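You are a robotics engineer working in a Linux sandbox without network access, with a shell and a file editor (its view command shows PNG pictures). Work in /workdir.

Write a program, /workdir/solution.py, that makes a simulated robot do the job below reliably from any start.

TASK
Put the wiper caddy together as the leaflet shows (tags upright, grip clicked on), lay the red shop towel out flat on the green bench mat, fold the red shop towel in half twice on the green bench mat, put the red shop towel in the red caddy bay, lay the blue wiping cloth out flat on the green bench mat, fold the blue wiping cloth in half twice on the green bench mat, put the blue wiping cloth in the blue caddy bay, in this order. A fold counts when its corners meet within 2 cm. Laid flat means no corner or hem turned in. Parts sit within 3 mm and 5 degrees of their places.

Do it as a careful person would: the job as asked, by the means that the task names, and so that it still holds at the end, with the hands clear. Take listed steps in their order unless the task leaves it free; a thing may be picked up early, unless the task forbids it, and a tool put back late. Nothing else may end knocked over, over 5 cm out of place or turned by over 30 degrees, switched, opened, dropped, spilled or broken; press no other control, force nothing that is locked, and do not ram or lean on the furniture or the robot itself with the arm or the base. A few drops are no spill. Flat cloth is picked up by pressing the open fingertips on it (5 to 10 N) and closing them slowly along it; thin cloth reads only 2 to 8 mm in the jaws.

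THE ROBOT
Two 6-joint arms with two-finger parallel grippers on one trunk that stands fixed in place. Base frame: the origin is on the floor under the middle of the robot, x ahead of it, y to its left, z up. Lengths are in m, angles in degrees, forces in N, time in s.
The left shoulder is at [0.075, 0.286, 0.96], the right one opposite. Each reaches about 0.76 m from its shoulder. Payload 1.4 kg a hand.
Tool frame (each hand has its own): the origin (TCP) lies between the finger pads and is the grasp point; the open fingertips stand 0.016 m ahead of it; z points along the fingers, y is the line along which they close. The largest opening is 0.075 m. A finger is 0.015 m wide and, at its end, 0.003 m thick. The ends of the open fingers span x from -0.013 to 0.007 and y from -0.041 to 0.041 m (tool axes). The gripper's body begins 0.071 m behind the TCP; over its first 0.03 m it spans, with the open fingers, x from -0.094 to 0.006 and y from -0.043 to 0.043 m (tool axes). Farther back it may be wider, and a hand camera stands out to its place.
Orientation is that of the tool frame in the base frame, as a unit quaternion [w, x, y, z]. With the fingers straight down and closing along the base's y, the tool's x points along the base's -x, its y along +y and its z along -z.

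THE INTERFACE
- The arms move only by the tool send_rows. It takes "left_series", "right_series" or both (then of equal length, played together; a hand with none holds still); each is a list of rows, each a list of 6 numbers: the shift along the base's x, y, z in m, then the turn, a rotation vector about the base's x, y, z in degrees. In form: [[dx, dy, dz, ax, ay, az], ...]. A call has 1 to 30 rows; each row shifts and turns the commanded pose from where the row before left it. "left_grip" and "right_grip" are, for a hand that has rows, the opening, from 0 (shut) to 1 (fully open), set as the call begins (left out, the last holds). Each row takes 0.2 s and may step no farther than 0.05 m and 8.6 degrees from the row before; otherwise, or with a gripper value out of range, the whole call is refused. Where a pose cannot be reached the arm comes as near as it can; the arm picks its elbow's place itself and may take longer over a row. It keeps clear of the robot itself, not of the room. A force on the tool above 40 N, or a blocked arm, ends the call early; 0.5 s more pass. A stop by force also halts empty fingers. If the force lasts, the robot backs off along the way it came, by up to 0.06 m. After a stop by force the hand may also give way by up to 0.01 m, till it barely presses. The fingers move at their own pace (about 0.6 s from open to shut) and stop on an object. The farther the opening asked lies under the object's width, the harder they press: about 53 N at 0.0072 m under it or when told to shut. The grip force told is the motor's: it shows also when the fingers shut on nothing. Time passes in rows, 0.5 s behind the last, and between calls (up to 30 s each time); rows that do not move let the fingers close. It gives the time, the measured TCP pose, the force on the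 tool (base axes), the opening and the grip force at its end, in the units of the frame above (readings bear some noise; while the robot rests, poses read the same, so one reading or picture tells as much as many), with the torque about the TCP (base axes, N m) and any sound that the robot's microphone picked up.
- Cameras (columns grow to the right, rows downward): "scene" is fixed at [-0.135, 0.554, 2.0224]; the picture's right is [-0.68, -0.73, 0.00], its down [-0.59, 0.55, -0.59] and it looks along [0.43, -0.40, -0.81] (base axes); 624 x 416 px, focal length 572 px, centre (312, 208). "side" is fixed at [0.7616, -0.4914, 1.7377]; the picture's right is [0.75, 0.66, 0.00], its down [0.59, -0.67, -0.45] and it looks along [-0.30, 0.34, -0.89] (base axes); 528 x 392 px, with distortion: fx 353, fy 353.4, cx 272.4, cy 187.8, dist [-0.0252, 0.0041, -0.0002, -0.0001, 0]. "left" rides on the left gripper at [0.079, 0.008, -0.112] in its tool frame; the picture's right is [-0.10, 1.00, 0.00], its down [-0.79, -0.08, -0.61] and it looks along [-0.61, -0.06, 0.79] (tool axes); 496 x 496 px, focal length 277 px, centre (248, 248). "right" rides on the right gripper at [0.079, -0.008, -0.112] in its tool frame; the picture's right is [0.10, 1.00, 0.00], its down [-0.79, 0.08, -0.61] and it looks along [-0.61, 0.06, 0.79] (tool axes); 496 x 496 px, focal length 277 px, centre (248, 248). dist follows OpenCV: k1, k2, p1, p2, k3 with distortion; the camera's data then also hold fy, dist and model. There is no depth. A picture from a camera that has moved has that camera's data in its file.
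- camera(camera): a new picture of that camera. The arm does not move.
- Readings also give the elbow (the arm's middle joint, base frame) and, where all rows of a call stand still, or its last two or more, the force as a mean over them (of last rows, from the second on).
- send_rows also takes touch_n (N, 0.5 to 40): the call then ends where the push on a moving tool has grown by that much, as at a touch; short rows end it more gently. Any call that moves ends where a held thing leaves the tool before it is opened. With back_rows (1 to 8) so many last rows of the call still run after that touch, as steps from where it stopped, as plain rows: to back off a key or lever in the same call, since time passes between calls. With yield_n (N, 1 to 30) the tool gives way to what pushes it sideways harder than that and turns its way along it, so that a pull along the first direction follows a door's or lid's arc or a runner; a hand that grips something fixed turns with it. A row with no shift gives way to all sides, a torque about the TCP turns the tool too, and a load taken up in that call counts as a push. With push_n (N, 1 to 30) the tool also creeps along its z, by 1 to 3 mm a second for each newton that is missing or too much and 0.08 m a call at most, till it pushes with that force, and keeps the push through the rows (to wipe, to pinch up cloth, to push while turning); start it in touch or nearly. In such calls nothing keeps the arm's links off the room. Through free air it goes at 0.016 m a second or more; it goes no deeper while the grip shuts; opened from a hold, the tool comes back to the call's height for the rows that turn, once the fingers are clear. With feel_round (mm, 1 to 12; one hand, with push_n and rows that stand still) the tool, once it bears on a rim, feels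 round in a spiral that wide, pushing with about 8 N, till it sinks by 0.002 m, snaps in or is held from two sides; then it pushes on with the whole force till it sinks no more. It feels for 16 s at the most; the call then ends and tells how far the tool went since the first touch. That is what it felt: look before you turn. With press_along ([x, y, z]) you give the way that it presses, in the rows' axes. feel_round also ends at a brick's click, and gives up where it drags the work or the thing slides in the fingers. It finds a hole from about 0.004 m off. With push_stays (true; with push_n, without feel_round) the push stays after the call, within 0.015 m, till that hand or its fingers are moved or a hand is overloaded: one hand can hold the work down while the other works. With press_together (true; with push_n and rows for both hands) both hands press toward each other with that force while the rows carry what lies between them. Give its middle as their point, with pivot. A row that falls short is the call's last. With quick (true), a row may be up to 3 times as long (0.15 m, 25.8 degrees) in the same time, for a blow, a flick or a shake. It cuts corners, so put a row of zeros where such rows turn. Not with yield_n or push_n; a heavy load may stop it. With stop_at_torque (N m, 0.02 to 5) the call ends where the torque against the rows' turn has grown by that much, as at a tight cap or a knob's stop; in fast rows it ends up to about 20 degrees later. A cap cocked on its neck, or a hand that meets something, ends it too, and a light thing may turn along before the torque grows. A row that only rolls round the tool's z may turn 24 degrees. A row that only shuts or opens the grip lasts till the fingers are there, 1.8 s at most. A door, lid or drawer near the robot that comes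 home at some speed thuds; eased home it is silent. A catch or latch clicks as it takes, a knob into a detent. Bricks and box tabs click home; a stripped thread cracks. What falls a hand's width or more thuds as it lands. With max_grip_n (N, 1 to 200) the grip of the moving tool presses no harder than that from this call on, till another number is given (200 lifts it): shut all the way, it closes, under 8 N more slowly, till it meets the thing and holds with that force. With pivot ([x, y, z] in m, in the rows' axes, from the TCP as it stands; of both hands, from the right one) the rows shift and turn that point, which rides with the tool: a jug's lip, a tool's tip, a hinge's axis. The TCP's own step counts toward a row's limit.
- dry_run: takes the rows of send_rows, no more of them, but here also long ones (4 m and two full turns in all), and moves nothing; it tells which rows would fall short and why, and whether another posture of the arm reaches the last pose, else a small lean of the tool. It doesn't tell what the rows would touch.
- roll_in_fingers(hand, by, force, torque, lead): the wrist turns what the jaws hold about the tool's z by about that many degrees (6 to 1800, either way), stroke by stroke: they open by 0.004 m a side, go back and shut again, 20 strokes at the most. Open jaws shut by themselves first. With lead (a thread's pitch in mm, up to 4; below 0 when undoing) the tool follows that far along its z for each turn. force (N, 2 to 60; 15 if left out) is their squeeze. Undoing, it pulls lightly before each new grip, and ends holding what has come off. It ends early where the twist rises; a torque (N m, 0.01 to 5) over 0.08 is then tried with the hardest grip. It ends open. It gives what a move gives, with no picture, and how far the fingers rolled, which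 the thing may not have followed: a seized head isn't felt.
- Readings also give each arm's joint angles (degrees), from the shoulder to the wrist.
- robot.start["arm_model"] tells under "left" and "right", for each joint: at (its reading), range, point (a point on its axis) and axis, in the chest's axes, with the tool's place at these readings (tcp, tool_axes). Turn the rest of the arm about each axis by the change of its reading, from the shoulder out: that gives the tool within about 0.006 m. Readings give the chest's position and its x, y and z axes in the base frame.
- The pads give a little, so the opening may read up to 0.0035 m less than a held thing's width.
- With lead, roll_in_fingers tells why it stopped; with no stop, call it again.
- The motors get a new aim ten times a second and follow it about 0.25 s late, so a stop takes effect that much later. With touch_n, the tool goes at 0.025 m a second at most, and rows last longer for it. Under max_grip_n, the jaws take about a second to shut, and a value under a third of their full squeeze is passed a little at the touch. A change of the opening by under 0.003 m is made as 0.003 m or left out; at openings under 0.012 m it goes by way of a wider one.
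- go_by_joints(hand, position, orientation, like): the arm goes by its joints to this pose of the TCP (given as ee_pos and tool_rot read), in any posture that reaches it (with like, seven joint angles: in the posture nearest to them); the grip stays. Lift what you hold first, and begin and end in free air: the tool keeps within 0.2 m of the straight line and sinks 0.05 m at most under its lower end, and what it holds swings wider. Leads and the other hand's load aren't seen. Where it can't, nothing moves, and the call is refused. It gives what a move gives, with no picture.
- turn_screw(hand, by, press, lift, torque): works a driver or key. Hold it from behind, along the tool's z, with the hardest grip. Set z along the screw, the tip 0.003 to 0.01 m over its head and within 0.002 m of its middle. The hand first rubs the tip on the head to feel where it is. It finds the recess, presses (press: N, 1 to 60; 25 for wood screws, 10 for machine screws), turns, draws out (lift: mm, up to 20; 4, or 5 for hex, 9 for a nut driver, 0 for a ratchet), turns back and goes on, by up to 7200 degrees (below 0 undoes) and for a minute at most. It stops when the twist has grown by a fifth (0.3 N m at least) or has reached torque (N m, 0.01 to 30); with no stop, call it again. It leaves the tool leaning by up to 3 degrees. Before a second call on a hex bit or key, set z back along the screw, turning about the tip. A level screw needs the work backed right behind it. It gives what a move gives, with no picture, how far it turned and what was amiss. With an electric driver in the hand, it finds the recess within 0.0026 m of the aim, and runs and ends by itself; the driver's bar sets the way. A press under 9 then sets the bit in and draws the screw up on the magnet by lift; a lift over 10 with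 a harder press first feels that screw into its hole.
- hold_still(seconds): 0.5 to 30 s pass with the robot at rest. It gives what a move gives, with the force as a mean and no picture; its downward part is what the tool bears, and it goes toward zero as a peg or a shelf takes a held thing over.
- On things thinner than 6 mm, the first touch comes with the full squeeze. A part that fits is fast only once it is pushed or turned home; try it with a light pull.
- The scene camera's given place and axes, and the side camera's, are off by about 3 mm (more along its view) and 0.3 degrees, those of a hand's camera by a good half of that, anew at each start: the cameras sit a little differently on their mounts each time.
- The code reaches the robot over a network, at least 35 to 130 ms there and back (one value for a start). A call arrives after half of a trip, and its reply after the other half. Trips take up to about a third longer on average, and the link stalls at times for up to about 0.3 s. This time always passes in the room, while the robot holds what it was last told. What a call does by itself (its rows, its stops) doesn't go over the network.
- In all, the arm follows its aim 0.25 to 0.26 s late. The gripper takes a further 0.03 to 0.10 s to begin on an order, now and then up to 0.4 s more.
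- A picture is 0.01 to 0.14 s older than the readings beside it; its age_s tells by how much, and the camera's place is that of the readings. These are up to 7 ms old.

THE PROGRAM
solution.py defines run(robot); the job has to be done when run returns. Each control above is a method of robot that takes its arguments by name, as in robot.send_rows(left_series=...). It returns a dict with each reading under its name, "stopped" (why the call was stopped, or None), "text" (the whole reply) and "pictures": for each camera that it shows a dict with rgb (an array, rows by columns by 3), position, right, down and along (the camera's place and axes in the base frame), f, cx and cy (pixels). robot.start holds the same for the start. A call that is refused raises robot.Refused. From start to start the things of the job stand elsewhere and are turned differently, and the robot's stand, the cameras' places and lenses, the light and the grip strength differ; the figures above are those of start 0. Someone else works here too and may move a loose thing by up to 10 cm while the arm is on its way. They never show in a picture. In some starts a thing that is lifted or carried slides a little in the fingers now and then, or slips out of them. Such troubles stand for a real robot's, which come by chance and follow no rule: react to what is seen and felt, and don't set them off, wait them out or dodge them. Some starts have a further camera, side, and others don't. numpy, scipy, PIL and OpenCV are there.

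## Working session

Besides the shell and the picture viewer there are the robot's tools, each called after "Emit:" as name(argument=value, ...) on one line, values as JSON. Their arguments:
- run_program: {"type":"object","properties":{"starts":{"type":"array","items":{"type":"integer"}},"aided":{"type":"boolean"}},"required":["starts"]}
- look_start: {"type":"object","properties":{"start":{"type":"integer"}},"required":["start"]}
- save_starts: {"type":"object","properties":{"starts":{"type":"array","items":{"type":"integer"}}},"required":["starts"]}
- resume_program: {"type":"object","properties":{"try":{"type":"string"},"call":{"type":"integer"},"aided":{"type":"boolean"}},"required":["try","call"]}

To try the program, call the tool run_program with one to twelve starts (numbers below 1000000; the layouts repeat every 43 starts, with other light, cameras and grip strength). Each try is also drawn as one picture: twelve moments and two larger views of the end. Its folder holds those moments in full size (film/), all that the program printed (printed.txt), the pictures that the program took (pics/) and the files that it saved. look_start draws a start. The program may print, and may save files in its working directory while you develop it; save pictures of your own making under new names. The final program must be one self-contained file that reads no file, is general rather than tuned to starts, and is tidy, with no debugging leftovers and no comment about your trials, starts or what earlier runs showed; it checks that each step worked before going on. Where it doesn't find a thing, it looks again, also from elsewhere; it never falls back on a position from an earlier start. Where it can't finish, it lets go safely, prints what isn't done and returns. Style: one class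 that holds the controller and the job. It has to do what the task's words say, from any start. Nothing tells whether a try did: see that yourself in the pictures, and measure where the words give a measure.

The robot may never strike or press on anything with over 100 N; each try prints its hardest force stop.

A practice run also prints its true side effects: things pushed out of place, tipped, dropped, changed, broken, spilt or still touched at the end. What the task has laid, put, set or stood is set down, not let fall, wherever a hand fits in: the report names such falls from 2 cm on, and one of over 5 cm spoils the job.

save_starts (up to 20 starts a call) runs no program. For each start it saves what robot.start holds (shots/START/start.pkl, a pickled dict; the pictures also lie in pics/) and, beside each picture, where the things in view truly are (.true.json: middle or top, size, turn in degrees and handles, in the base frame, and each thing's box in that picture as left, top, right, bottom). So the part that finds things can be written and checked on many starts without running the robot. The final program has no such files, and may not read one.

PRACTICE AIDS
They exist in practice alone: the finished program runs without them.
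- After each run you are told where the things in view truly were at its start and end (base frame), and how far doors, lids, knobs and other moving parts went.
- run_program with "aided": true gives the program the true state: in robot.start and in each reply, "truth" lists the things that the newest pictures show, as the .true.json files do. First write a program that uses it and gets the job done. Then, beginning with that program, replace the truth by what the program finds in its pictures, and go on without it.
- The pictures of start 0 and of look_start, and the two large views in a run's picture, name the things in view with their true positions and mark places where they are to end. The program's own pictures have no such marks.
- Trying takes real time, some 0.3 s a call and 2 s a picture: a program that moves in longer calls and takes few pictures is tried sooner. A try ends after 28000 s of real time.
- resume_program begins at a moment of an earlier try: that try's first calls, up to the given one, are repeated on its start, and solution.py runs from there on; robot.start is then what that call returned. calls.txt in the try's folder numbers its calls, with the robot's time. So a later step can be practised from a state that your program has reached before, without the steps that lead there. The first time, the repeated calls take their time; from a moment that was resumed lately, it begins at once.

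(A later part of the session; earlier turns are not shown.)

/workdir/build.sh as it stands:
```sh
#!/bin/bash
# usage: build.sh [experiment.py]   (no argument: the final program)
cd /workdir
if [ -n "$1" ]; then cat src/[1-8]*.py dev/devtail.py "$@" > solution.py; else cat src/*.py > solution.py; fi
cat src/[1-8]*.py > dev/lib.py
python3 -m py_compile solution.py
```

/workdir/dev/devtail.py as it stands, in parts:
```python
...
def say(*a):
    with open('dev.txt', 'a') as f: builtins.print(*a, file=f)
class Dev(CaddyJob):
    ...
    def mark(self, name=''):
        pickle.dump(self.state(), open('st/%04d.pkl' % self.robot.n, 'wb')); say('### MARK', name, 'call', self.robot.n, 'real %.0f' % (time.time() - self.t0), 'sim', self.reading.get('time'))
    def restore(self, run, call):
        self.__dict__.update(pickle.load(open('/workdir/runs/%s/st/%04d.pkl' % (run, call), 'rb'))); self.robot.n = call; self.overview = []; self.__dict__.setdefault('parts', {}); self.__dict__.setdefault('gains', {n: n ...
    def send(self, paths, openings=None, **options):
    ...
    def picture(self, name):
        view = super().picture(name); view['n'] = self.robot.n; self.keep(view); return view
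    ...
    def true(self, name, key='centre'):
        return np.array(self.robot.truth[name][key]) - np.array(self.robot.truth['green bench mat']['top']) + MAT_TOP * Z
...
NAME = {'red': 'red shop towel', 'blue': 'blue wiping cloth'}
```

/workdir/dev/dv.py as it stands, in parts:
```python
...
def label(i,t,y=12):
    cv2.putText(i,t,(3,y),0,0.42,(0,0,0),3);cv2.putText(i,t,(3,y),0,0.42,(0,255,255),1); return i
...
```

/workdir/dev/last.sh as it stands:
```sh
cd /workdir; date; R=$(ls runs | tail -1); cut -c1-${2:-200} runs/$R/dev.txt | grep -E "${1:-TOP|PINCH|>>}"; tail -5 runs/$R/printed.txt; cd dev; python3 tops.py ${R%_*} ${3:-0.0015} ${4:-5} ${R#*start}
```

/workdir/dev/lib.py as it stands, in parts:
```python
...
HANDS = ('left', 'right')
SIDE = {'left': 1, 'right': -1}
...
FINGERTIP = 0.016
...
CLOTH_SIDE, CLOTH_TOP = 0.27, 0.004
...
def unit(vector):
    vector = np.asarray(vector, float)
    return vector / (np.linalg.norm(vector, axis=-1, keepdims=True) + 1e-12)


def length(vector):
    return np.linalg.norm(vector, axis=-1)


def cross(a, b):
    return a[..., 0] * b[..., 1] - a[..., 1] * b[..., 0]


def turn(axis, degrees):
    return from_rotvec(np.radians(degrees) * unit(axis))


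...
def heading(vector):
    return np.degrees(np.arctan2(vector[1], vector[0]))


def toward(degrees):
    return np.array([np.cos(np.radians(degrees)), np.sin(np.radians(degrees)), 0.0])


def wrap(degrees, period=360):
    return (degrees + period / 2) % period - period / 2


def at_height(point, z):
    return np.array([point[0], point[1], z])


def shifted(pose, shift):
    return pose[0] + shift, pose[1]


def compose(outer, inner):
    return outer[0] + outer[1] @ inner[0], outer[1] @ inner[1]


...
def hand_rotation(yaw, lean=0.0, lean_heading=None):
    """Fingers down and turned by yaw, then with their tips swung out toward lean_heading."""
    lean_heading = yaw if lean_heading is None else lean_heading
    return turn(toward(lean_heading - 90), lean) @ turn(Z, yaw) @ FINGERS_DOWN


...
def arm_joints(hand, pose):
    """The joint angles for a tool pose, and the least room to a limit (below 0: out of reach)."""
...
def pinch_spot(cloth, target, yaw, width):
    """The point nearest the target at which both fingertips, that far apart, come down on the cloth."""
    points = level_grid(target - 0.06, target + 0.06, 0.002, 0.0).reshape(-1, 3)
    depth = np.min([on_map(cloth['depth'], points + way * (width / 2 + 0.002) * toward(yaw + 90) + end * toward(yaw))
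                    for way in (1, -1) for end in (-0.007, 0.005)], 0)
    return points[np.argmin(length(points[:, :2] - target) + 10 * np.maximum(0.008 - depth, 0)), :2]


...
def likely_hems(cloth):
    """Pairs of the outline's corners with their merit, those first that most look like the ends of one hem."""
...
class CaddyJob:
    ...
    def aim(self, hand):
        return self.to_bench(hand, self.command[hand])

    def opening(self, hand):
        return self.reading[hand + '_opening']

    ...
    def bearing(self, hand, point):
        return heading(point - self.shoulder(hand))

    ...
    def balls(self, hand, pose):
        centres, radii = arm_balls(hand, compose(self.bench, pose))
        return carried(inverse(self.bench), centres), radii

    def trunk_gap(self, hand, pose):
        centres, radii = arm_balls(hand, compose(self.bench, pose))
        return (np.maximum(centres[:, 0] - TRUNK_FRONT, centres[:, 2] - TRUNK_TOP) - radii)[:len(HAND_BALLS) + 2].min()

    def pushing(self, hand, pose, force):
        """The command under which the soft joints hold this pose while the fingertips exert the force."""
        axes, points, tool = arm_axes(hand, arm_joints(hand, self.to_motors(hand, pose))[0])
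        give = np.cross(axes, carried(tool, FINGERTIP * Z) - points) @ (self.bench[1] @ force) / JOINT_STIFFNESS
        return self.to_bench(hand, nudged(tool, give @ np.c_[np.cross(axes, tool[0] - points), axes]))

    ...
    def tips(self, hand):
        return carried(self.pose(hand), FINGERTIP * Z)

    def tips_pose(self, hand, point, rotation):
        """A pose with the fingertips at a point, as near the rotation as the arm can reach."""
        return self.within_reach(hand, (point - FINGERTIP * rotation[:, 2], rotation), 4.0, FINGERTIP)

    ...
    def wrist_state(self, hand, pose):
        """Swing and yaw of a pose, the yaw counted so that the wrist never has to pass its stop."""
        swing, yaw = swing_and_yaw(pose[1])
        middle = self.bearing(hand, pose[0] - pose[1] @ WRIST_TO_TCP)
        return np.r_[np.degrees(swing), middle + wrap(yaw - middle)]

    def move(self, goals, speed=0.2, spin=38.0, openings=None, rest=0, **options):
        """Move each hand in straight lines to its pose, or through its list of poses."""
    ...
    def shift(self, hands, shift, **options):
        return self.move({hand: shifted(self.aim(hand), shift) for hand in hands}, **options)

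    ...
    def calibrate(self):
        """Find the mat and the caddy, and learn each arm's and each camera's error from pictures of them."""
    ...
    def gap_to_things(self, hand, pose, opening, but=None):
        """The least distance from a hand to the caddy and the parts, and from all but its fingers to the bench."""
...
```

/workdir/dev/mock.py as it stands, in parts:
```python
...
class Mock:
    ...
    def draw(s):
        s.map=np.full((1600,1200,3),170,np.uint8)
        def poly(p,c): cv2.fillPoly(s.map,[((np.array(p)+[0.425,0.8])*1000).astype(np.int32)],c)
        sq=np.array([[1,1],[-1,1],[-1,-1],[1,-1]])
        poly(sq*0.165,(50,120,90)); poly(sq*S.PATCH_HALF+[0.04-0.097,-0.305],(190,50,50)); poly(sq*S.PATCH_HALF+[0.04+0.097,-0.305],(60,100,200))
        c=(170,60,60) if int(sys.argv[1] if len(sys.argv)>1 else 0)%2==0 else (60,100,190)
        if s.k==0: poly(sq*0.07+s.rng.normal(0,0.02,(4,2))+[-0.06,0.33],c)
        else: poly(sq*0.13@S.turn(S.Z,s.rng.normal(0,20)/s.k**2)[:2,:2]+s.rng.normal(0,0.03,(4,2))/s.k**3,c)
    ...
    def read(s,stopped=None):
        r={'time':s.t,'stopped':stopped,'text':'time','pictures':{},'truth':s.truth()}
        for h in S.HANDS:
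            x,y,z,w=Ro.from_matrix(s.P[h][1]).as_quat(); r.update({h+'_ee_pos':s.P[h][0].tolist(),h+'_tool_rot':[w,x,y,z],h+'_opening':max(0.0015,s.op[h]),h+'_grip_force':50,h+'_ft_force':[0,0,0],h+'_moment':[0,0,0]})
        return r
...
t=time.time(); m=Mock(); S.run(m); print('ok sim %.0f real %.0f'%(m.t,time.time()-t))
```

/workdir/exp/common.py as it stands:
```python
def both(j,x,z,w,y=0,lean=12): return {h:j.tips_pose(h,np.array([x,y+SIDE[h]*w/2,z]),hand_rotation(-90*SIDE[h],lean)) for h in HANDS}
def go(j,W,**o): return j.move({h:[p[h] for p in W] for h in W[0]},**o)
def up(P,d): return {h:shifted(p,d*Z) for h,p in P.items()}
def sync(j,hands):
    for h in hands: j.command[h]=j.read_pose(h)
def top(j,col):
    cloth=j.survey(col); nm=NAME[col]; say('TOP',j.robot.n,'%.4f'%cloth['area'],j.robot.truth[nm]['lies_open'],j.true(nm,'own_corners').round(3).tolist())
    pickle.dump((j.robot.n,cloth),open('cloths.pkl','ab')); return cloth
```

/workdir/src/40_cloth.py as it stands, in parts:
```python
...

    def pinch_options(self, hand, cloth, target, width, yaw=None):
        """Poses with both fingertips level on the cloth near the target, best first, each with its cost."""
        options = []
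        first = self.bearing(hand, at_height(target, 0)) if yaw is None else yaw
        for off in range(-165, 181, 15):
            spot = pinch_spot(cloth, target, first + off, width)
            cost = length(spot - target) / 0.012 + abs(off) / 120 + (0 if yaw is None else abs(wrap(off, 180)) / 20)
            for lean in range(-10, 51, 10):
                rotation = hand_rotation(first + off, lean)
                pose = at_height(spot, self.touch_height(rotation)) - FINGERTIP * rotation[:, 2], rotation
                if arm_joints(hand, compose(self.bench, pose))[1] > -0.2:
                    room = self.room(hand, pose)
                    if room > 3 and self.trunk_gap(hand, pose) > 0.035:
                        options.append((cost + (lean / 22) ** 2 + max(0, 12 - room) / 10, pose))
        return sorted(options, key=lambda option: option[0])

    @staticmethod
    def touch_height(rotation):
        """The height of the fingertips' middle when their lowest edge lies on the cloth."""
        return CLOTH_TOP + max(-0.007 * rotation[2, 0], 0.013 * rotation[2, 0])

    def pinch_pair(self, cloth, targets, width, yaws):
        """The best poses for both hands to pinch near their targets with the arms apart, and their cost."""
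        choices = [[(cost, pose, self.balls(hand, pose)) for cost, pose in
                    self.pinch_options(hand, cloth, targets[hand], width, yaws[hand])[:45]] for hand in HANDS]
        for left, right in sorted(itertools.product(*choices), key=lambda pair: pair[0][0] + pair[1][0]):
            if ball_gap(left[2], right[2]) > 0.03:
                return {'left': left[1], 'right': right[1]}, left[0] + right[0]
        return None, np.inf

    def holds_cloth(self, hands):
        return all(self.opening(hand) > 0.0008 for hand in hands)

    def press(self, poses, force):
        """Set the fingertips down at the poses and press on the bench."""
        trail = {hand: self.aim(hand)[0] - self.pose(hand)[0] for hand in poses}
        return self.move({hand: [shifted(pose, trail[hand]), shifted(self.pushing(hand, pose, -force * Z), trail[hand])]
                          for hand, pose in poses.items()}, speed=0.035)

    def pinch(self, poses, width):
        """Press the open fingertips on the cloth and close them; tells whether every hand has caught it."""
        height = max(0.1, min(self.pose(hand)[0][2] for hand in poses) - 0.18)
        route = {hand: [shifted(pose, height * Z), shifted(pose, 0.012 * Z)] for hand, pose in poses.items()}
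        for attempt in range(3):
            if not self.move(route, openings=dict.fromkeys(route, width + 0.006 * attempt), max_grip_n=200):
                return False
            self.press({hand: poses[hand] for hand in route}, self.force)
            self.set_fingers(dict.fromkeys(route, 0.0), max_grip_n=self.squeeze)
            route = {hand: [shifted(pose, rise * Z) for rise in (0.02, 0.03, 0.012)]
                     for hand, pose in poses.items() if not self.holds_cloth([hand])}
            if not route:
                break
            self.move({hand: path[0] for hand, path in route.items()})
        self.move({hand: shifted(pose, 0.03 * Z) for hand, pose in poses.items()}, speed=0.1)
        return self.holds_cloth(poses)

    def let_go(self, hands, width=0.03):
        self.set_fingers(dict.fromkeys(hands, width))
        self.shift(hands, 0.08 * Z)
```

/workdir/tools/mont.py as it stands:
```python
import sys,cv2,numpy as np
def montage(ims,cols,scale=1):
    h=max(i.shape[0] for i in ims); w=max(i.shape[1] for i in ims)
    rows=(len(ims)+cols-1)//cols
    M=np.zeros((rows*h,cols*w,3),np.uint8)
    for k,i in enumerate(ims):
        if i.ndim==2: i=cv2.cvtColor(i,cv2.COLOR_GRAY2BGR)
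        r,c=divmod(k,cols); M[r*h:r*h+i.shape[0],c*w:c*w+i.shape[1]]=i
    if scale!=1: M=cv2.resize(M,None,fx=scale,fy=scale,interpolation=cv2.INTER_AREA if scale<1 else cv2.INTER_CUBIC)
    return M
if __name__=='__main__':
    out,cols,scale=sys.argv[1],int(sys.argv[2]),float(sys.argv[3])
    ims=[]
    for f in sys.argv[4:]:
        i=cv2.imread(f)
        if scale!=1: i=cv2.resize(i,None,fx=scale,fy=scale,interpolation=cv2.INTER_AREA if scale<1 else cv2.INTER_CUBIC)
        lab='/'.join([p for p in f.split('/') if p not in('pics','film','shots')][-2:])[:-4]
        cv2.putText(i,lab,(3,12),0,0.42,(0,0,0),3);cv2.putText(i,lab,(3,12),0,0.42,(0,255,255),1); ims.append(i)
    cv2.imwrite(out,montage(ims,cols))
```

```bash
cd /workdir; grep -v " look " runs/011_start9/dev.txt | cut -c1-130 | head -48; ls runs/011_start9/im | tr '\n' ' '; python3 - <<'E'
import cv2,glob,sys,numpy as np
sys.path.insert(0,'tools'); from mont import montage
F=sorted(glob.glob('runs/011_start9/im/*.png'))
F=[f for f in F if not f.split('/')[-1].startswith('0000')][:30]
ims=[]
for f in F:
    i=cv2.imread(f)[150:350,148:348]; i=cv2.resize(i,None,fx=1.25,fy=1.25,interpolation=cv2.INTER_CUBIC); cv2.putText(i,f.split('/')[-1][:6],(3,12),0,0.42,(0,255,255),1); ims.append(i)
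cv2.imwrite('v/a.png',montage(ims[:20],5))
E
```

```text
130 park 13r 3s t=197 | r [-165.1, -439.5, 251.2] e[0.3, -0.4, 1.3] F[1.6, -1.4, 0.6] op 30.0/0  
131 go 6r 2s t=199 | l [13.2, 132.3, 35.2] e[3.0, -0.7, 3.3] F[-0.8, 0.6, 1.1] op 44.5/0  
132 move_on 3r 3s t=200 | l [12.5, 131.1, 20.9] e[5.4, -1.5, 12.1] F[-2.3, 0.2, 4.2] op 44.5/0  
134 trial 1r 3s t=202 | l [9.3, 132.6, 20.7] e[2.3, 0.0, 12.0] F[-1.3, -0.1, 6.6] op 28.6/1  
136 trial 1r 4s t=203 | l [9.4, 132.9, 20.6] e[2.4, 0.4, 11.9] F[-0.1, -0.2, 3.3] op 14.2/2  
138 trial 1r 4s t=204 | l [9.6, 132.7, 20.6] e[2.6, 0.1, 11.9] F[-1.5, 0.3, 5.0] op 2.0/57  
140 trial 2r 3s t=206 | l [8.4, 132.9, 47.1] e[1.3, 0.4, -1.6] F[0.8, -0.4, -0.8] op 2.0/57  
142 trial 5r 4s t=207 | l [11.0, 131.6, 20.8] e[4.0, -0.8, 12.0] F[-1.0, 0.7, 6.1] op 2.0/57  
143 trial 1r 3s t=208 | l [12.3, 132.0, 20.8] e[5.3, -0.1, 12.0] F[-0.9, 0.8, 3.1] op 15.0/0  
145 trial 1r 2s t=209 | l [16.4, 131.5, 21.2] e[9.3, -0.6, 12.3] F[-0.3, 0.5, 2.5] op 30.0/0  
147 trial 1r 3s t=210 | l [20.6, 130.8, 21.9] e[13.8, -1.0, 13.0] F[0.7, 0.0, 3.5] op 44.9/0  
149 trial 1r 3s t=212 | l [25.4, 130.6, 22.7] e[18.5, -1.3, 13.8] F[1.2, 0.3, 3.7] op 59.8/0  
151 trial 2r 2s t=213 | l [8.8, 134.3, 47.5] e[1.8, 2.1, -1.2] F[0.7, 0.3, -0.3] op 59.9/0  
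153 trial 3r 1s t=214 | l [8.1, 133.9, 146.1] e[1.2, 2.1, -2.7] F[0.8, -0.7, -0.7] op 59.9/0  
154 park 17r 5s t=218 | l [-161.2, 436.8, 250.1] e[1.8, 0.7, 0.1] F[0.6, 0.2, 0.3] op 59.9/0  
155 go 20r 5s t=223 | r [120.2, -110.4, 37.0] e[-0.4, 0.9, 4.9] F[-3.0, -1.2, 1.1] op 45.0/0  
156 move_on 4r 3s t=224 | r [119.3, -111.1, 23.7] e[-1.0, -0.2, 16.6] F[1.0, -0.4, 5.6] op 45.1/0  
158 trial 1r 4s t=226 | r [115.9, -112.1, 22.7] e[-4.4, -1.3, 15.6] F[-1.5, -0.5, 3.9] op 30.2/1  
160 trial 1r 4s t=227 | r [115.2, -112.3, 22.5] e[-5.1, -1.7, 15.4] F[-2.0, 0.1, 4.8] op 13.2/0  
162 trial 1r 3s t=228 | r [114.3, -111.6, 21.9] e[-6.0, -0.7, 14.8] F[-4.2, -0.5, 6.0] op 1.4/57  
164 trial 2r 3s t=229 | r [116.8, -109.8, 44.4] e[-3.5, 1.1, -2.6] F[3.7, 1.2, 0.4] op 1.6/57  
166 trial 5r 3s t=231 | r [121.8, -108.1, 22.0] e[1.6, 2.6, 15.0] F[-1.6, -0.4, 4.5] op 1.4/57  
167 trial 1r 2s t=232 | r [125.0, -107.2, 23.2] e[4.8, 3.3, 16.1] F[0.2, -0.4, 3.4] op 14.5/0  
169 trial 1r 3s t=233 | r [131.0, -106.6, 24.3] e[10.8, 4.1, 17.3] F[-0.3, -0.2, 3.6] op 30.4/0  
171 trial 1r 3s t=234 | r [133.2, -106.0, 25.7] e[13.0, 4.5, 18.6] F[1.0, -0.9, 3.2] op 45.4/0  
173 trial 1r 2s t=235 | r [137.7, -105.1, 27.2] e[17.6, 5.3, 20.1] F[0.0, 0.0, 3.3] op 60.1/0  
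175 trial 2r 3s t=236 | r [116.8, -112.9, 40.0] e[-3.4, -2.5, -7.1] F[-1.6, 0.0, -0.2] op 60.2/0  
177 trial 3r 1s t=238 | r [118.3, -110.2, 145.6] e[-1.8, -0.2, -1.5] F[3.1, 1.7, 0.1] op 60.2/0  
178 park 17r 3s t=242 | r [-168.3, -437.1, 250.2] e[-3.1, 1.7, 0.3] F[1.5, -0.2, 0.0] op 60.2/0  
179 go 20r 3s t=246 | l [139.6, 141.4, 35.2] e[4.0, 0.3, 2.9] F[-0.5, 0.9, -0.2] op 44.9/0  
180 move_on 3r 2s t=248 | l [135.7, 139.8, 22.2] e[4.8, 0.2, 13.1] F[0.0, -0.1, 3.6] op 44.9/0  
182 trial 1r 2s t=249 | l [133.3, 140.2, 21.8] e[2.3, 0.6, 12.7] F[2.7, -1.0, 3.8] op 30.0/1  
184 trial 1r 2s t=250 | l [131.8, 140.7, 21.0] e[0.9, 1.1, 12.0] F[-0.4, -0.4, 3.1] op 15.0/0  
186 trial 1r 3s t=251 | l [128.9, 141.4, 20.5] e[-1.8, 1.8, 11.7] F[1.2, -0.8, 3.0] op 0.0/44  
188 trial 2r 2s t=252 | l [130.5, 141.3, 43.8] e[-0.4, 1.7, -5.1] F[-1.6, 0.6, -0.3] op 0.0/43  
190 trial 5r 2s t=254 | l [135.0, 140.0, 19.6] e[4.4, 0.8, 10.6] F[2.1, -1.9, 2.8] op 0.0/44  
191 trial 1r 1s t=255 | l [140.9, 139.0, 19.9] e[10.2, -0.7, 10.8] F[0.6, -0.4, 2.6] op 14.9/0  
193 trial 1r 2s t=256 | l [145.5, 137.6, 20.8] e[14.8, -1.9, 11.7] F[1.5, -0.6, 2.3] op 29.8/0  
195 trial 1r 2s t=257 | l [149.1, 136.8, 22.3] e[18.4, -2.4, 13.0] F[2.1, -0.2, 1.2] op 44.8/0  
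197 trial 1r 2s t=258 | l [149.8, 135.7, 23.2] e[19.0, -3.6, 13.9] F[1.4, 0.0, 3.3] op 59.5/0  
199 trial 2r 2s t=260 | l [130.6, 141.8, 43.0] e[-0.2, 2.4, -5.9] F[3.1, -1.9, -0.3] op 59.8/0  
201 trial 3r 1s t=261 | l [131.5, 140.5, 144.4] e[1.0, 1.7, -4.3] F[-1.0, -0.7, -0.5] op 59.8/0  
202 park 17r 3s t=265 | l [-159.1, 436.1, 249.0] e[3.8, -0.0, -1.1] F[1.8, -0.3, 0.6] op 59.8/0  
203 survey 9r 2s t=268 | l [-128.1, 131.4, 329.5] e[1.4, 0.8, -0.6] F[-0.9, 1.5, -1.4] op 0.0/42 | r [-133.7, -131.0, 331.4] e[-4.
TOP 205 0.0675 0.91 [[0.104, 0.159, 0.003], [0.131, -0.107, 0.003], [-0.111, -0.134, 0.008], [-0.113, 0.133, 0.003]]
0133_left.png 0135_left.png 0137_left.png 0139_left.png 0141_left.png 0144_left.png 0146_left.png 0148_left.png 0150_left.png 0152_left.png 0157_right.png 0159_right.png 0161_right.png 0163_right.png 0165_right.png 0168_right.png 0170_right.png 0172_right.png 0174_right.png 0176_right.png 0181_left.png 0183_left.png 0185_left.png 0187_left.png 0189_left.png 0192_left.png 0194_left.png 0196_left.png 0198_left.png 0200_left.png 0204_left.png 0205_right.png 
```

View /workdir/v/a.png

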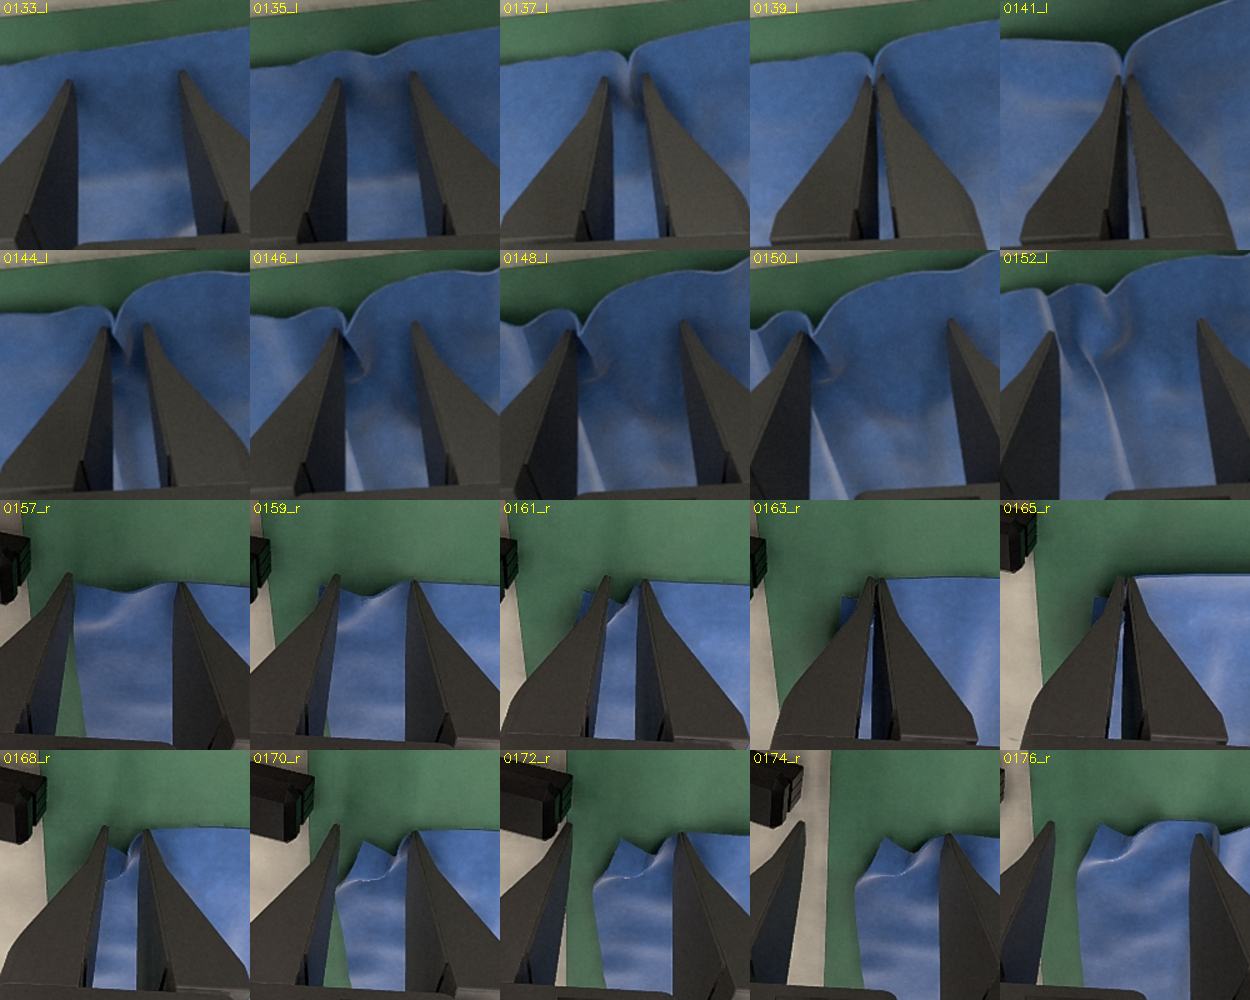

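```bash
cd /workdir; python3 - <<'E'
import re
s=open('src/40_cloth.py').read()
a=s.index("    def pinch_options"); b=s.index("    def holds_cloth")
new='''    @staticmethod
    def on_cloth(point, rotation):
        """The pose at which the fingertips' lowest edge lies on flat cloth at a point."""
        height = CLOTH_TOP + max(-0.007 * rotation[2, 0], 0.013 * rotation[2, 0])
        return at_height(point, height) - FINGERTIP * rotation[:, 2], rotation

    def stances(self, hand, choices, opening):
        """For choices of (cost, yaw, points): the ways to set both fingertips level on the cloth
        at those points, as (cost, poses, the arm's balls at each), cheapest first."""
        found = []
        for (cost, yaw, points), lean in itertools.product(choices, range(-10, 51, 10)):
            poses = [self.on_cloth(point, hand_rotation(yaw, lean)) for point in points]
            if arm_joints(hand, compose(self.bench, poses[0]))[1] > -0.2:
                room = min(self.room(hand, pose) for pose in poses)
                if room > 3:
                    found.append((cost + (lean / 22) ** 2 + max(0, 12 - room) / 10, poses))
        clear = ((cost, poses, [self.balls(hand, pose) for pose in poses])
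                 for cost, poses in sorted(found, key=lambda stance: stance[0])
                 if all(self.trunk_gap(hand, pose) > 0.035 and self.gap_to_things(hand, pose, opening) > 0.008 for pose in poses))
        return list(itertools.islice(clear, 45))

    def pinch_stances(self, hand, cloth, target, width, yaw=None):
        """The stances for pinching near a target, with the ridge along yaw if that is given."""
        first = self.bearing(hand, at_height(target, 0)) if yaw is None else yaw
        choices = []
        for off in range(-165, 181, 15):
            spot = pinch_spot(cloth, target, first + off, width)
            cost = length(spot - target) / 0.012 + abs(off) / 120 + (0 if yaw is None else abs(wrap(off, 180)) / 20)
            choices.append((cost, first + off, [spot]))
        return self.stances(hand, choices, width)

    @staticmethod
    def best_stance(stances):
        """Of each hand's stances the cheapest that keep the arms apart: their poses (None if there are none) and cost."""
        for chosen in sorted(itertools.product(*stances.values()), key=lambda chosen: sum(stance[0] for stance in chosen)):
            if len(chosen) == 1 or min(map(ball_gap, chosen[0][2], chosen[1][2])) > 0.03:
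                return {hand: stance[1] for hand, stance in zip(stances, chosen)}, sum(stance[0] for stance in chosen)
        return None, np.inf

    def stroke(self, lines, force=3.5):
        """Press the shut fingertips on the cloth at the start of each hand's line and slide it to the line's end."""
        stances = {}
        for hand, (start, end) in lines.items():
            ahead = self.bearing(hand, at_height(start, 0))
            points = [start, end, end + 0.015 * unit(end - start)]
            stances[hand] = self.stances(hand, [(abs(off) / 120, ahead + off, points) for off in range(-105, 106, 15)], 0.0)
        poses = self.best_stance(stances)[0]
        if poses is None:
            return False
        say('STROKE', {h: self.wrist_state(h, p[0]).round().tolist() for h, p in poses.items()}, lines)
        ways = {hand: unit(at_height(end - start, 0)) for hand, (start, end) in lines.items()}
        self.hover({hand: path[0] for hand, path in poses.items()}, 0.0)
        trail = {hand: self.aim(hand)[0] - self.pose(hand)[0] for hand in poses}
        self.press({hand: path[0] for hand, path in poses.items()}, force)
        self.move({hand: shifted(self.pushing(hand, path[1], force * (0.7 * ways[hand] - Z)), trail[hand])
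                   for hand, path in poses.items()}, speed=0.06)
        lack = {hand: np.clip((path[1][0] - self.pose(hand)[0]) @ ways[hand], 0, 0.015) for hand, path in poses.items()}
        if max(lack.values()) > 0.003:
            self.move({hand: shifted(self.aim(hand), lack[hand] * ways[hand]) for hand in poses}, speed=0.05)
        self.move({hand: [shifted(self.pose(hand), rise * Z) for rise in (0.012, 0.06)] for hand in poses}, speed=0.12)
        return True

    def hover(self, poses, opening):
        """Bring the hands to just above poses on the bench."""
        height = max(0.1, min(self.pose(hand)[0][2] for hand in poses) - 0.18)
        return self.move({hand: [shifted(pose, height * Z), shifted(pose, 0.014 * Z)] for hand, pose in poses.items()},
                         openings=dict.fromkeys(poses, opening), max_grip_n=200)

'''
open('src/40_cloth.py','w').write(s[:a]+new+s[b:])
d=open('dev/devtail.py').read()
d=d.replace("self.__dict__.setdefault('parts', {});","self.__dict__.setdefault('parts', {}); self.__dict__.setdefault('leaflet', (np.array([0.25,0,0.0]), turn(Y,30)));")
open('dev/devtail.py','w').write(d)
E
cat > exp/e14.py <<'E'
def tips4(cloth):
    """extreme points: far-left, near-left, near-right, far-right"""
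    o=cloth['outline']; a=wrap(cv2.minAreaRect(o.astype(np.float32))[2],90)
    D=[toward(a+45+90*k)[:2] for k in range(4)]
    return [o[(o@d).argmax()] for d in D],D
def plan_lay(j,cloth,H,W):
    best=None; O=cloth['outline']
    fresh=lambda c: 0.45 if any(length(c['point']-p)<0.07 for p in j.held) else 1
    hems=sorted([(m*fresh(a)*fresh(b),a,b) for m,a,b in likely_hems(cloth)],key=lambda t:-t[0])
    for score,a,b in hems[:5]:
        if best and score<best[0]: break
        u=unit(b['point']-a['point']); n=np.array([-u[1],u[0]]); k=int(1000*(H+W/2))
        if H>0.02: ends=[O[(a['index']-k)%len(O)]+0.013*u,O[(b['index']+k)%len(O)]-0.013*u]
        else: ends=[c['point']+0.018*c['inward']+(W/2+H-0.013)*n for c in (a,b)]
        for l,r in (ends,ends[::-1]):
            if abs(wrap(heading(l-r)-90))>100: continue
            P,cost=j.best_stance({'left':j.pinch_stances('left',cloth,l,W,heading(r-l)),'right':j.pinch_stances('right',cloth,r,W,heading(l-r))})
            if P and (best is None or score/(1+0.1*cost)>best[0]): best=(score/(1+0.1*cost),{h:p[0] for h,p in P.items()},np.sign(cross(n,r-l)))
    return best
def lay(j,cloth,H=0.06,W=0.036,roll=30,flip=False,zt=0.022,back=0.6):
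    best=plan_lay(j,cloth,H,W)
    if best is None: say('NO PAIR'); return None
    _,P,way=best
    if flip: way=-way
    pickle.dump((j.robot.n,P),open('plans.pkl','ab'))
    ok=j.pinch(P,W); say('PINCH2',ok,[j.opening(h) for h in HANDS],H,way,flip)
    if not ok:
        j.shift(HANDS,-0.022*Z,speed=0.06); j.let_go(HANDS,W); return False
    line=j.tips('left')-j.tips('right'); w=min(length(line),0.3); rot=wrap(90-heading(line))
    yaws={h:np.clip(j.wrist_state(h,P[h])[3]+rot,-28*SIDE[h]-85,-28*SIDE[h]+85) for h in HANDS}
    def one(h,x,z,w,roll):
        p=np.array([x*way,0.01+SIDE[h]*w/2+max(0,length(line)-0.25)/2,z])
        for lean in range((18 if h=='left' else 4) if abs(yaws[h])>60 and yaws[h]*SIDE[h]<0 else 0,-31,-5):
            pose=j.tips_pose(h,p,turn(Y,-roll*way)@hand_rotation(yaws[h],lean))
            if j.trunk_gap(h,pose)>0.035: break
        return shifted(pose,trail[h])
    def B(x,z,roll=0): return {h:one(h,x,z,w,roll) for h in HANDS}
    L=CLOTH_SIDE-W-H; trail={h:np.zeros(3) for h in HANDS}
    go(j,[{h:shifted(j.aim(h),0.08*Z) for h in HANDS},B(-0.08,L+0.07)])
    trail={h:(j.aim(h)[0]-j.pose(h)[0])*[1,0,1] for h in HANDS}
    for k in range(5):
        w+=0.025; go(j,[B(-0.08,L+0.07)],speed=0.1); got=length(j.tips('left')-j.tips('right')); say('WIDTH',w,got)
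        if w-got>0.015 or w>0.3: break
    w=got+0.012
    say('HANG',j.true(j.nm,'own_corners').round(3).tolist())
    first=[B(-0.165,L+0.06),B(-0.165,L+0.015),B(-0.115,L-0.02)]
    if H>0.02:
        xt=-CLOTH_SIDE/2+L-0.35*H
        go(j,first+[B(xt-0.02,H+0.012,roll/2),B(xt,H+0.008,roll)],speed=0.15)
        say('HANG',j.true(j.nm,'own_corners').round(3).tolist()); xe=xt-back*H
        if j.pics:
            for h in HANDS: j.picture(h)
        go(j,[B(xe,zt,roll)],speed=0.06)
    else:
        xe=-CLOTH_SIDE/2+L; roll=0
        go(j,first+[B(xe-0.03,0.04),B(xe,0.012)],speed=0.18)
    if j.pics:
        for h in HANDS: j.picture(h)
    if not j.holds_cloth(HANDS): say('LOST')
    w=got; z=zt if H>0.02 else 0.012
    go(j,[B(xe,z,roll)],openings=dict.fromkeys(HANDS,0.024),rest=1)
    go(j,[B(xe-0.03*np.sin(np.radians(roll)),z+0.03,roll),B(xe-0.03,0.1,roll/2)])
    j.held=[np.array([way*0.11,s*0.12]) for s in (1,-1)]
    return way
def unroll(j,cloth,way,side=0.04):
    C,D=tips4(cloth); (a,b),(c,d)=((0,3),(1,2))[::int(way)]
    u=unit(C[c]-C[d]); n=way*np.array([u[1],-u[0]]); O=cloth['outline']; lines={}
    mid=(C[c]+C[d])/2
    for h,k in zip(HANDS,(a,b)):
        near=O[abs((O-C[k])@u+SIDE[h]*side)<0.002]; s=near[(near@n).argmax()]-0.012*n
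        lines[h]=(s,mid+(CLOTH_SIDE-0.012+0.008)*n+SIDE[h]*(CLOTH_SIDE/2-side+0.004)*u)
    return j.stroke(lines)
E
cat > exp/r.py <<'E'
def run(robot):
    j=Dev(robot); j.restore('016_start11',199); col='blue'; j.nm=NAME[col]; j.pics=True
    cloth=top(j,col)
    for k in range(3):
        way=lay(j,cloth); cloth=top(j,col); j.mark('s')
        if way: unroll(j,cloth,way); cloth=top(j,col); j.mark('s')
E
cat > /tmp/m.py <<'E'
def run(robot):
    j=Dev(robot); j.calibrate(); col='blue'; j.nm=NAME[col]; j.pics=True; j.force=7; j.squeeze=200; j.held=[]; robot.k=3; robot.draw()
    cloth=top(j,col)
    for k in range(3):
        way=lay(j,cloth); cloth=top(j,col); j.mark('s')
        if way: unroll(j,cloth,way); cloth=top(j,col); j.mark('s')
E
./build.sh exp/common.py exp/e14.py /tmp/m.py && python3 dev/mock.py 1 && grep -E "STROKE|PINCH|NO PAIR" /tmp/mock/x_start1/dev.txt | cut -c1-250; ./build.sh exp/common.py exp/e14.py exp/r.py
```

```text
ok sim 145 real 13
PINCH2 True [0.0015, 0.0015] 0.06 -1.0 False
STROKE {'left': [0.0, -0.0, 0.0, -41.0], 'right': [6.0, 8.0, -0.0, -35.0]} {'left': (array([-0.12  ,  0.0867]), array([-0.14  ,  0.0985])), 'right': (array([-0.1185, -0.0904]), array([-0.1394, -0.0995]))}
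PINCH2 True [0.0015, 0.0015] 0.06 1.0 False
STROKE {'left': [-8.0, -18.0, 0.0, -24.0], 'right': [19.0, -7.0, 0.0, 69.0]} {'left': (array([0.1151, 0.0883]), array([0.1339, 0.1007])), 'right': (array([ 0.1177, -0.0889]), array([ 0.1367, -0.0973]))}
PINCH2 True [0.0015, 0.0015] 0.06 -1.0 False
STROKE {'left': [-6.0, 8.0, 0.0, 35.0], 'right': [0.0, -0.0, 0.0, 41.0]} {'left': (array([-0.1198,  0.0899]), array([-0.1389,  0.0989])), 'right': (array([-0.12 , -0.087]), array([-0.1398, -0.0991]))}
```

Emit:
resume_program(try="016_start11", call=199, aided=true)

```text
start 11: the program ran to its end; ended at 411 s after 68 calls; force stops 0; side effects: none; picture: runs/023_start11/film.png
truly, at the start (base frame, m): divider middle [0.337, -0.658, 0.788], turned -2.0 degrees; red tag middle [0.47, -0.605, 0.781], turned 0.0 degrees; blue tag middle [0.666, -0.546, 0.781], turned 14.0 degrees; carry grip middle [0.558, -0.149, 0.754], turned 38.0 degrees; red shop towel middle [0.29, 0.139, 0.758], its own corners [[0.323, 0.156, 0.741], [0.377, 0.097, 0.752], [0.219, 0.121, 0.741], [0.235, 0.208, 0.741]], 25% lying open; green bench mat top [0.375, -0.15, 0.742], turned -90.0 degrees; red caddy bay top [0.318, -0.455, 0.744], turned -90.0 degrees; blue wiping cloth middle [0.537, 0.19, 0.759], its own corners [[0.464, 0.213, 0.741], [0.496, 0.116, 0.742], [0.506, 0.188, 0.773], [0.559, 0.326, 0.741]], 30% lying open; blue caddy bay top [0.512, -0.455, 0.744], turned -90.0 degrees; divider stand middle [0.337, -0.658, 0.753], turned -2.0 degrees; wiper caddy middle [0.415, -0.451, 0.765], turned -90.0 degrees; first tag stand middle [0.47, -0.605, 0.753], turned 0.0 degrees
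truly, at the end (base frame, m): divider middle [0.337, -0.658, 0.788], turned -2.0 degrees; red tag middle [0.47, -0.605, 0.781], turned 0.0 degrees; blue tag middle [0.666, -0.546, 0.781], turned 14.0 degrees; carry grip middle [0.558, -0.149, 0.754], turned 38.0 degrees; red shop towel middle [0.29, 0.139, 0.758], its own corners [[0.323, 0.156, 0.741], [0.377, 0.097, 0.752], [0.219, 0.121, 0.741], [0.235, 0.208, 0.741]], 25% lying open; green bench mat top [0.375, -0.15, 0.742], turned -90.0 degrees; red caddy bay top [0.315, -0.464, 0.744], turned -88.0 degrees; blue wiping cloth middle [0.401, -0.14, 0.749], its own corners [[0.489, -0.003, 0.746], [0.491, -0.274, 0.743], [0.384, -0.277, 0.745], [0.392, -0.015, 0.748]], 51% lying open; blue caddy bay top [0.509, -0.458, 0.744], turned -88.0 degrees; wiper caddy middle [0.412, -0.457, 0.765], turned -88.0 degrees
```

```bash
cd /workdir; bash dev/last.sh "TOP|PINCH|>>|HANG|LOST" 170 0.0015 4
```

```text
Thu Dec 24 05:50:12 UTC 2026
TOP 202 0.0598 0.8 [[-0.114, 0.136, 0.004], [-0.137, -0.125, 0.007], [0.093, -0.157, 0.009], [0.105, 0.112, 0.02]]
PINCH2 True [0.002, 0.0023] 0.06 1.0 False
HANG [[-0.094, 0.139, 0.062], [-0.103, -0.131, 0.076], [-0.072, -0.138, 0.196], [-0.064, 0.13, 0.18]]
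HANG [[-0.14, 0.146, 0.003], [-0.135, -0.125, 0.013], [0.027, -0.136, 0.029], [0.043, 0.133, 0.006]]
TOP 219 0.0450 0.61 [[-0.14, 0.146, 0.003], [-0.135, -0.125, 0.013], [0.013, -0.133, 0.003], [0.036, 0.13, 0.016]]
TOP 227 0.0675 0.89 [[-0.122, 0.159, 0.003], [-0.123, -0.113, 0.013], [0.096, -0.113, 0.003], [0.144, 0.136, 0.017]]
PINCH2 True [0.0022, 0.0026] 0.06 -1.0 False
HANG [[0.075, 0.147, 0.178], [0.076, -0.125, 0.173], [0.113, -0.12, 0.07], [0.108, 0.141, 0.073]]
HANG [[-0.008, 0.148, 0.005], [-0.025, -0.125, 0.004], [0.135, -0.125, 0.015], [0.14, 0.139, 0.017]]
TOP 244 0.0431 0.58 [[-0.01, 0.145, 0.003], [-0.022, -0.125, 0.006], [0.136, -0.125, 0.014], [0.14, 0.139, 0.017]]
TOP 247 0.0430 0.58 [[-0.01, 0.145, 0.003], [-0.022, -0.125, 0.006], [0.136, -0.125, 0.014], [0.14, 0.139, 0.017]]
PINCH2 True [0.0021, 0.0021] 0.06 -1.0 False
HANG [[0.076, 0.151, 0.074], [0.071, -0.118, 0.067], [0.093, -0.123, 0.18], [0.092, 0.14, 0.186]]
HANG [[0.114, 0.147, 0.006], [0.116, -0.124, 0.003], [0.012, -0.127, 0.02], [0.018, 0.138, 0.024]]
TOP 264 0.0375 0.51 [[0.114, 0.147, 0.006], [0.116, -0.124, 0.003], [0.009, -0.127, 0.005], [0.017, 0.135, 0.008]]
TOP 267 0.0375 0.51 [[0.114, 0.147, 0.006], [0.116, -0.124, 0.003], [0.009, -0.127, 0.005], [0.017, 0.135, 0.008]]
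```

View /workdir/v/a.png

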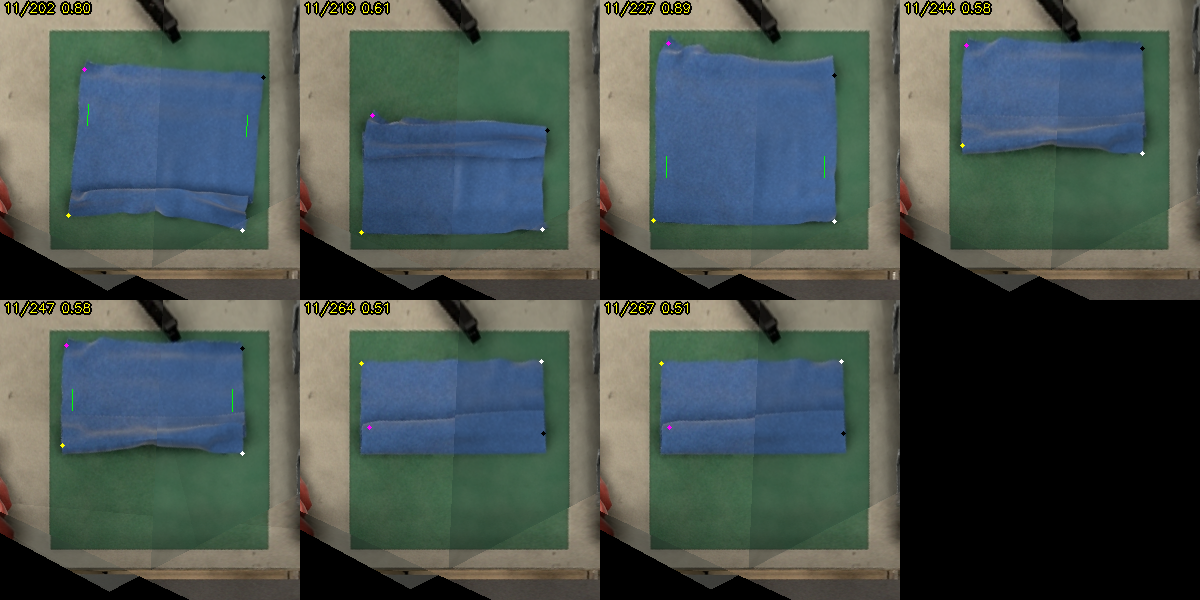

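```bash
cd /workdir; grep -v " look " runs/023_start11/dev.txt | cut -c1-215 | sed -n 3,32p; cd dev; ls ../runs/023_start11/im | tr '\n' ' '; python3 - <<'E'
from dv import *
import glob
ims=[]
for n in (210,211,213,214,235,236,238,239):
    f=glob.glob('/workdir/runs/023_start11/im/%04d_*'%n)
    if f: ims.append(label(cv2.resize(cv2.imread(f[0])[40:400,68:428],(300,300),interpolation=cv2.INTER_AREA),f[0][-14:]))
cv2.imwrite('/workdir/v/a.png',montage(ims,4))
E
```

```text
203 pinch 14r 3s t=322 | l [36.7, 107.4, 33.0] e[0.8, -1.7, -0.3] F[0.3, -0.2, 0.9] op 36.0/0 | r [22.5, -133.6, 36.3] e[3.1, -1.5, 4.5] F[-0.2, -0.3, 0.3] op 36.0/0 {'max_grip_n': 200} 
204 press 8r 3s t=324 | l [36.0, 109.7, 21.9] e[12.0, -11.5, 25.3] F[-1.3, 0.3, 8.9] op 36.0/0 | r [19.7, -130.8, 19.5] e[11.2, -4.0, 16.2] F[-0.5, 0.5, 6.3] op 36.0/0  
205 pinch 1r 12s t=330 | l [35.7, 109.9, 21.9] e[11.5, -11.2, 25.2] F[-0.1, 0.6, 7.5] op 2.0/17 | r [20.2, -131.9, 19.3] e[11.7, -5.2, 16.0] F[-0.9, 1.0, 7.9] op 2.3/18 {'max_grip_n': 200} 
206 pinch 3r 3s t=331 | l [36.6, 109.0, 45.0] e[0.7, -0.2, -5.6] F[0.4, -0.9, -1.3] op 2.0/16 | r [20.4, -133.1, 50.9] e[1.3, -1.4, 1.0] F[0.6, -0.2, -1.2] op 2.3/18  
PINCH2 True [0.002, 0.0023] 0.06 1.0 False
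207 go 7r 5s t=333 | l [-77.4, 133.8, 257.7] e[1.7, -2.0, -1.4] F[1.7, -1.7, 1.4] op 2.0/16 | r [-78.4, -112.4, 260.1] e[1.5, -0.9, 0.3] F[1.6, 0.1, 0.1] op 2.3/18  
208 go 1r 2s t=334 | l [-81.0, 135.8, 260.9] e[1.5, -11.2, 0.4] F[-0.6, -1.5, 1.9] op 2.0/16 | r [-78.6, -119.4, 261.8] e[2.9, 4.0, 2.0] F[1.3, 2.1, 0.3] op 2.3/18  
WIDTH 0.26505747124637546 0.2483106165216718
HANG [[-0.094, 0.139, 0.062], [-0.103, -0.131, 0.076], [-0.072, -0.138, 0.196], [-0.064, 0.13, 0.18]]
209 go 18r 12s t=338 | l [9.9, 136.8, 83.2] e[1.2, -8.2, 0.4] F[0.7, -1.0, 0.6] op 2.0/16 | r [12.7, -115.4, 83.2] e[3.9, 5.7, 1.7] F[0.8, 1.1, -0.2] op 2.3/18  
HANG [[-0.14, 0.146, 0.003], [-0.135, -0.125, 0.013], [0.027, -0.136, 0.029], [0.043, 0.133, 0.006]]
212 go 5r 6s t=340 | l [-26.1, 133.9, 41.7] e[0.9, -11.0, 5.2] F[0.3, -1.0, 1.3] op 2.0/17 | r [-21.1, -112.1, 39.2] e[6.1, 4.3, 3.8] F[-0.6, 1.5, 0.4] op 2.3/18  
215 go 2r 2s t=341 | l [-28.3, 136.8, 36.7] e[-0.6, -1.9, 0.2] F[-0.1, 0.5, 0.3] op 23.9/0 | r [-24.6, -112.2, 38.0] e[2.8, -1.5, 2.7] F[-0.2, 0.5, 0.1] op 24.3/0  
216 go 5r 3s t=343 | l [-55.8, 139.2, 112.4] e[-1.4, 0.7, -3.6] F[-1.5, 1.0, -0.7] op 23.9/0 | r [-52.8, -117.9, 116.6] e[0.9, -2.5, 1.5] F[-1.2, -0.5, -0.3] op 24.3/0  
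217 survey 10r 2s t=345 | l [-128.8, 130.7, 327.8] e[1.2, 0.6, -2.2] F[-1.3, 2.9, -1.4] op 0.0/41 | r [-127.0, -133.5, 331.4] e[3.0, -3.1, 1.5] F[-0.2, -0.5, -1.2] op 0.0/37  
TOP 219 0.0450 0.61 [[-0.14, 0.146, 0.003], [-0.135, -0.125, 0.013], [0.013, -0.133, 0.003], [0.036, 0.13, 0.016]]
### MARK s call 219 real 63 sim 345.3
STROKE {'left': [-11.0, -17.0, 0.0, -34.0], 'right': [2.0, -10.0, 0.0, 10.0]} {'left': (array([0.0113, 0.0914]), array([0.1289, 0.1113])), 'right': (array([ 0.0107, -0.0862]), array([ 0.1328, -0.0867]))}
220 hover 10r 4s t=349 | l [6.3, 91.4, 38.1] e[-0.3, -2.8, 2.5] F[-0.2, -0.7, -0.1] op 0.0/40 | r [11.1, -90.0, 39.4] e[2.9, -3.0, 4.6] F[0.6, -0.1, 0.4] op 0.0/37 {'max_grip_n': 200} 
221 press 6r 5s t=351 | l [7.0, 94.1, 23.0] e[7.9, -11.9, 17.0] F[-1.2, 0.8, 3.8] op 0.0/41 | r [10.2, -87.6, 22.1] e[9.6, -2.9, 11.1] F[0.4, -0.8, 4.7] op 0.0/37  
222 stroke 12r 9s t=354 | l [120.1, 111.1, 21.7] e[-13.4, -15.8, 13.8] F[-6.5, 1.3, 4.8] op 0.0/40 | r [108.8, -85.0, 18.0] e[-33.0, -1.0, 8.5] F[-8.0, -0.6, 5.9] op 0.0/37  
223 stroke 2r 2s t=355 | l [126.2, 112.4, 22.2] e[-12.0, -15.2, 14.2] F[-3.2, -0.2, 3.6] op 0.0/41 | r [128.0, -84.9, 18.1] e[-28.7, -0.8, 8.5] F[-4.8, -0.1, 5.6] op 0.0/37  
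224 stroke 4r 3s t=356 | l [124.5, 110.8, 75.6] e[-1.6, -1.8, -6.1] F[2.8, -2.7, 0.1] op 0.0/41 | r [128.9, -86.9, 76.8] e[0.8, -2.0, -1.2] F[-0.5, 0.3, -1.1] op 0.0/37  
225 survey 10r 2s t=359 | l [-127.8, 127.8, 328.3] e[1.5, -2.7, -1.6] F[0.0, -0.1, -1.1] op 0.0/41 | r [-125.7, -132.2, 331.4] e[4.3, -2.1, 1.5] F[0.6, -0.3, 2.1] op 0.0/37  
TOP 227 0.0675 0.89 [[-0.122, 0.159, 0.003], [-0.123, -0.113, 0.013], [0.096, -0.113, 0.003], [0.144, 0.136, 0.017]]
### MARK s call 227 real 91 sim 358.6
228 pinch 14r 4s t=363 | l [-42.0, 137.3, 34.3] e[1.0, -3.2, 1.1] F[-0.2, 0.0, 0.0] op 36.0/0 | r [-36.2, -102.8, 37.0] e[5.7, -1.1, 4.2] F[0.1, 0.3, 0.4] op 36.0/0 {'max_grip_n': 200} 
229 press 7r 4s t=365 | l [-43.4, 140.4, 22.1] e[9.1, -14.6, 19.8] F[-0.8, -0.4, 10.9] op 36.0/0 | r [-42.0, -102.9, 20.7] e[13.4, -2.1, 11.5] F[1.0, 0.4, 9.3] op 36.0/0  
230 pinch 1r 13s t=370 | l [-41.8, 140.7, 22.1] e[10.6, -14.2, 19.7] F[-1.2, 0.5, 9.7] op 2.2/42 | r [-44.1, -103.4, 20.5] e[11.4, -2.6, 11.5] F[0.5, 0.2, 8.4] op 2.6/12 {'max_grip_n': 200} 
231 pinch 3r 3s t=371 | l [-42.0, 142.1, 47.2] e[0.1, 0.7, -3.6] F[1.4, -1.9, 0.1] op 2.2/42 | r [-40.5, -103.2, 51.5] e[1.6, -2.0, 0.8] F[0.5, 1.3, 0.6] op 2.6/12  
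0000_right.png 0201_left.png 0202_right.png 0210_left.png 0211_right.png 0213_left.png 0214_right.png 0218_left.png 0219_right.png 0226_left.png 0227_right.png 0235_left.png 0236_right.png 0238_left.png 0239_right.png 0243_left.png 0244_right.png 0246_left.png 0247_right.png 0255_left.png 0256_right.png 0258_left.png 0259_right.png 0263_left.png 0264_right.png 0266_left.png 0267_right.png 
```

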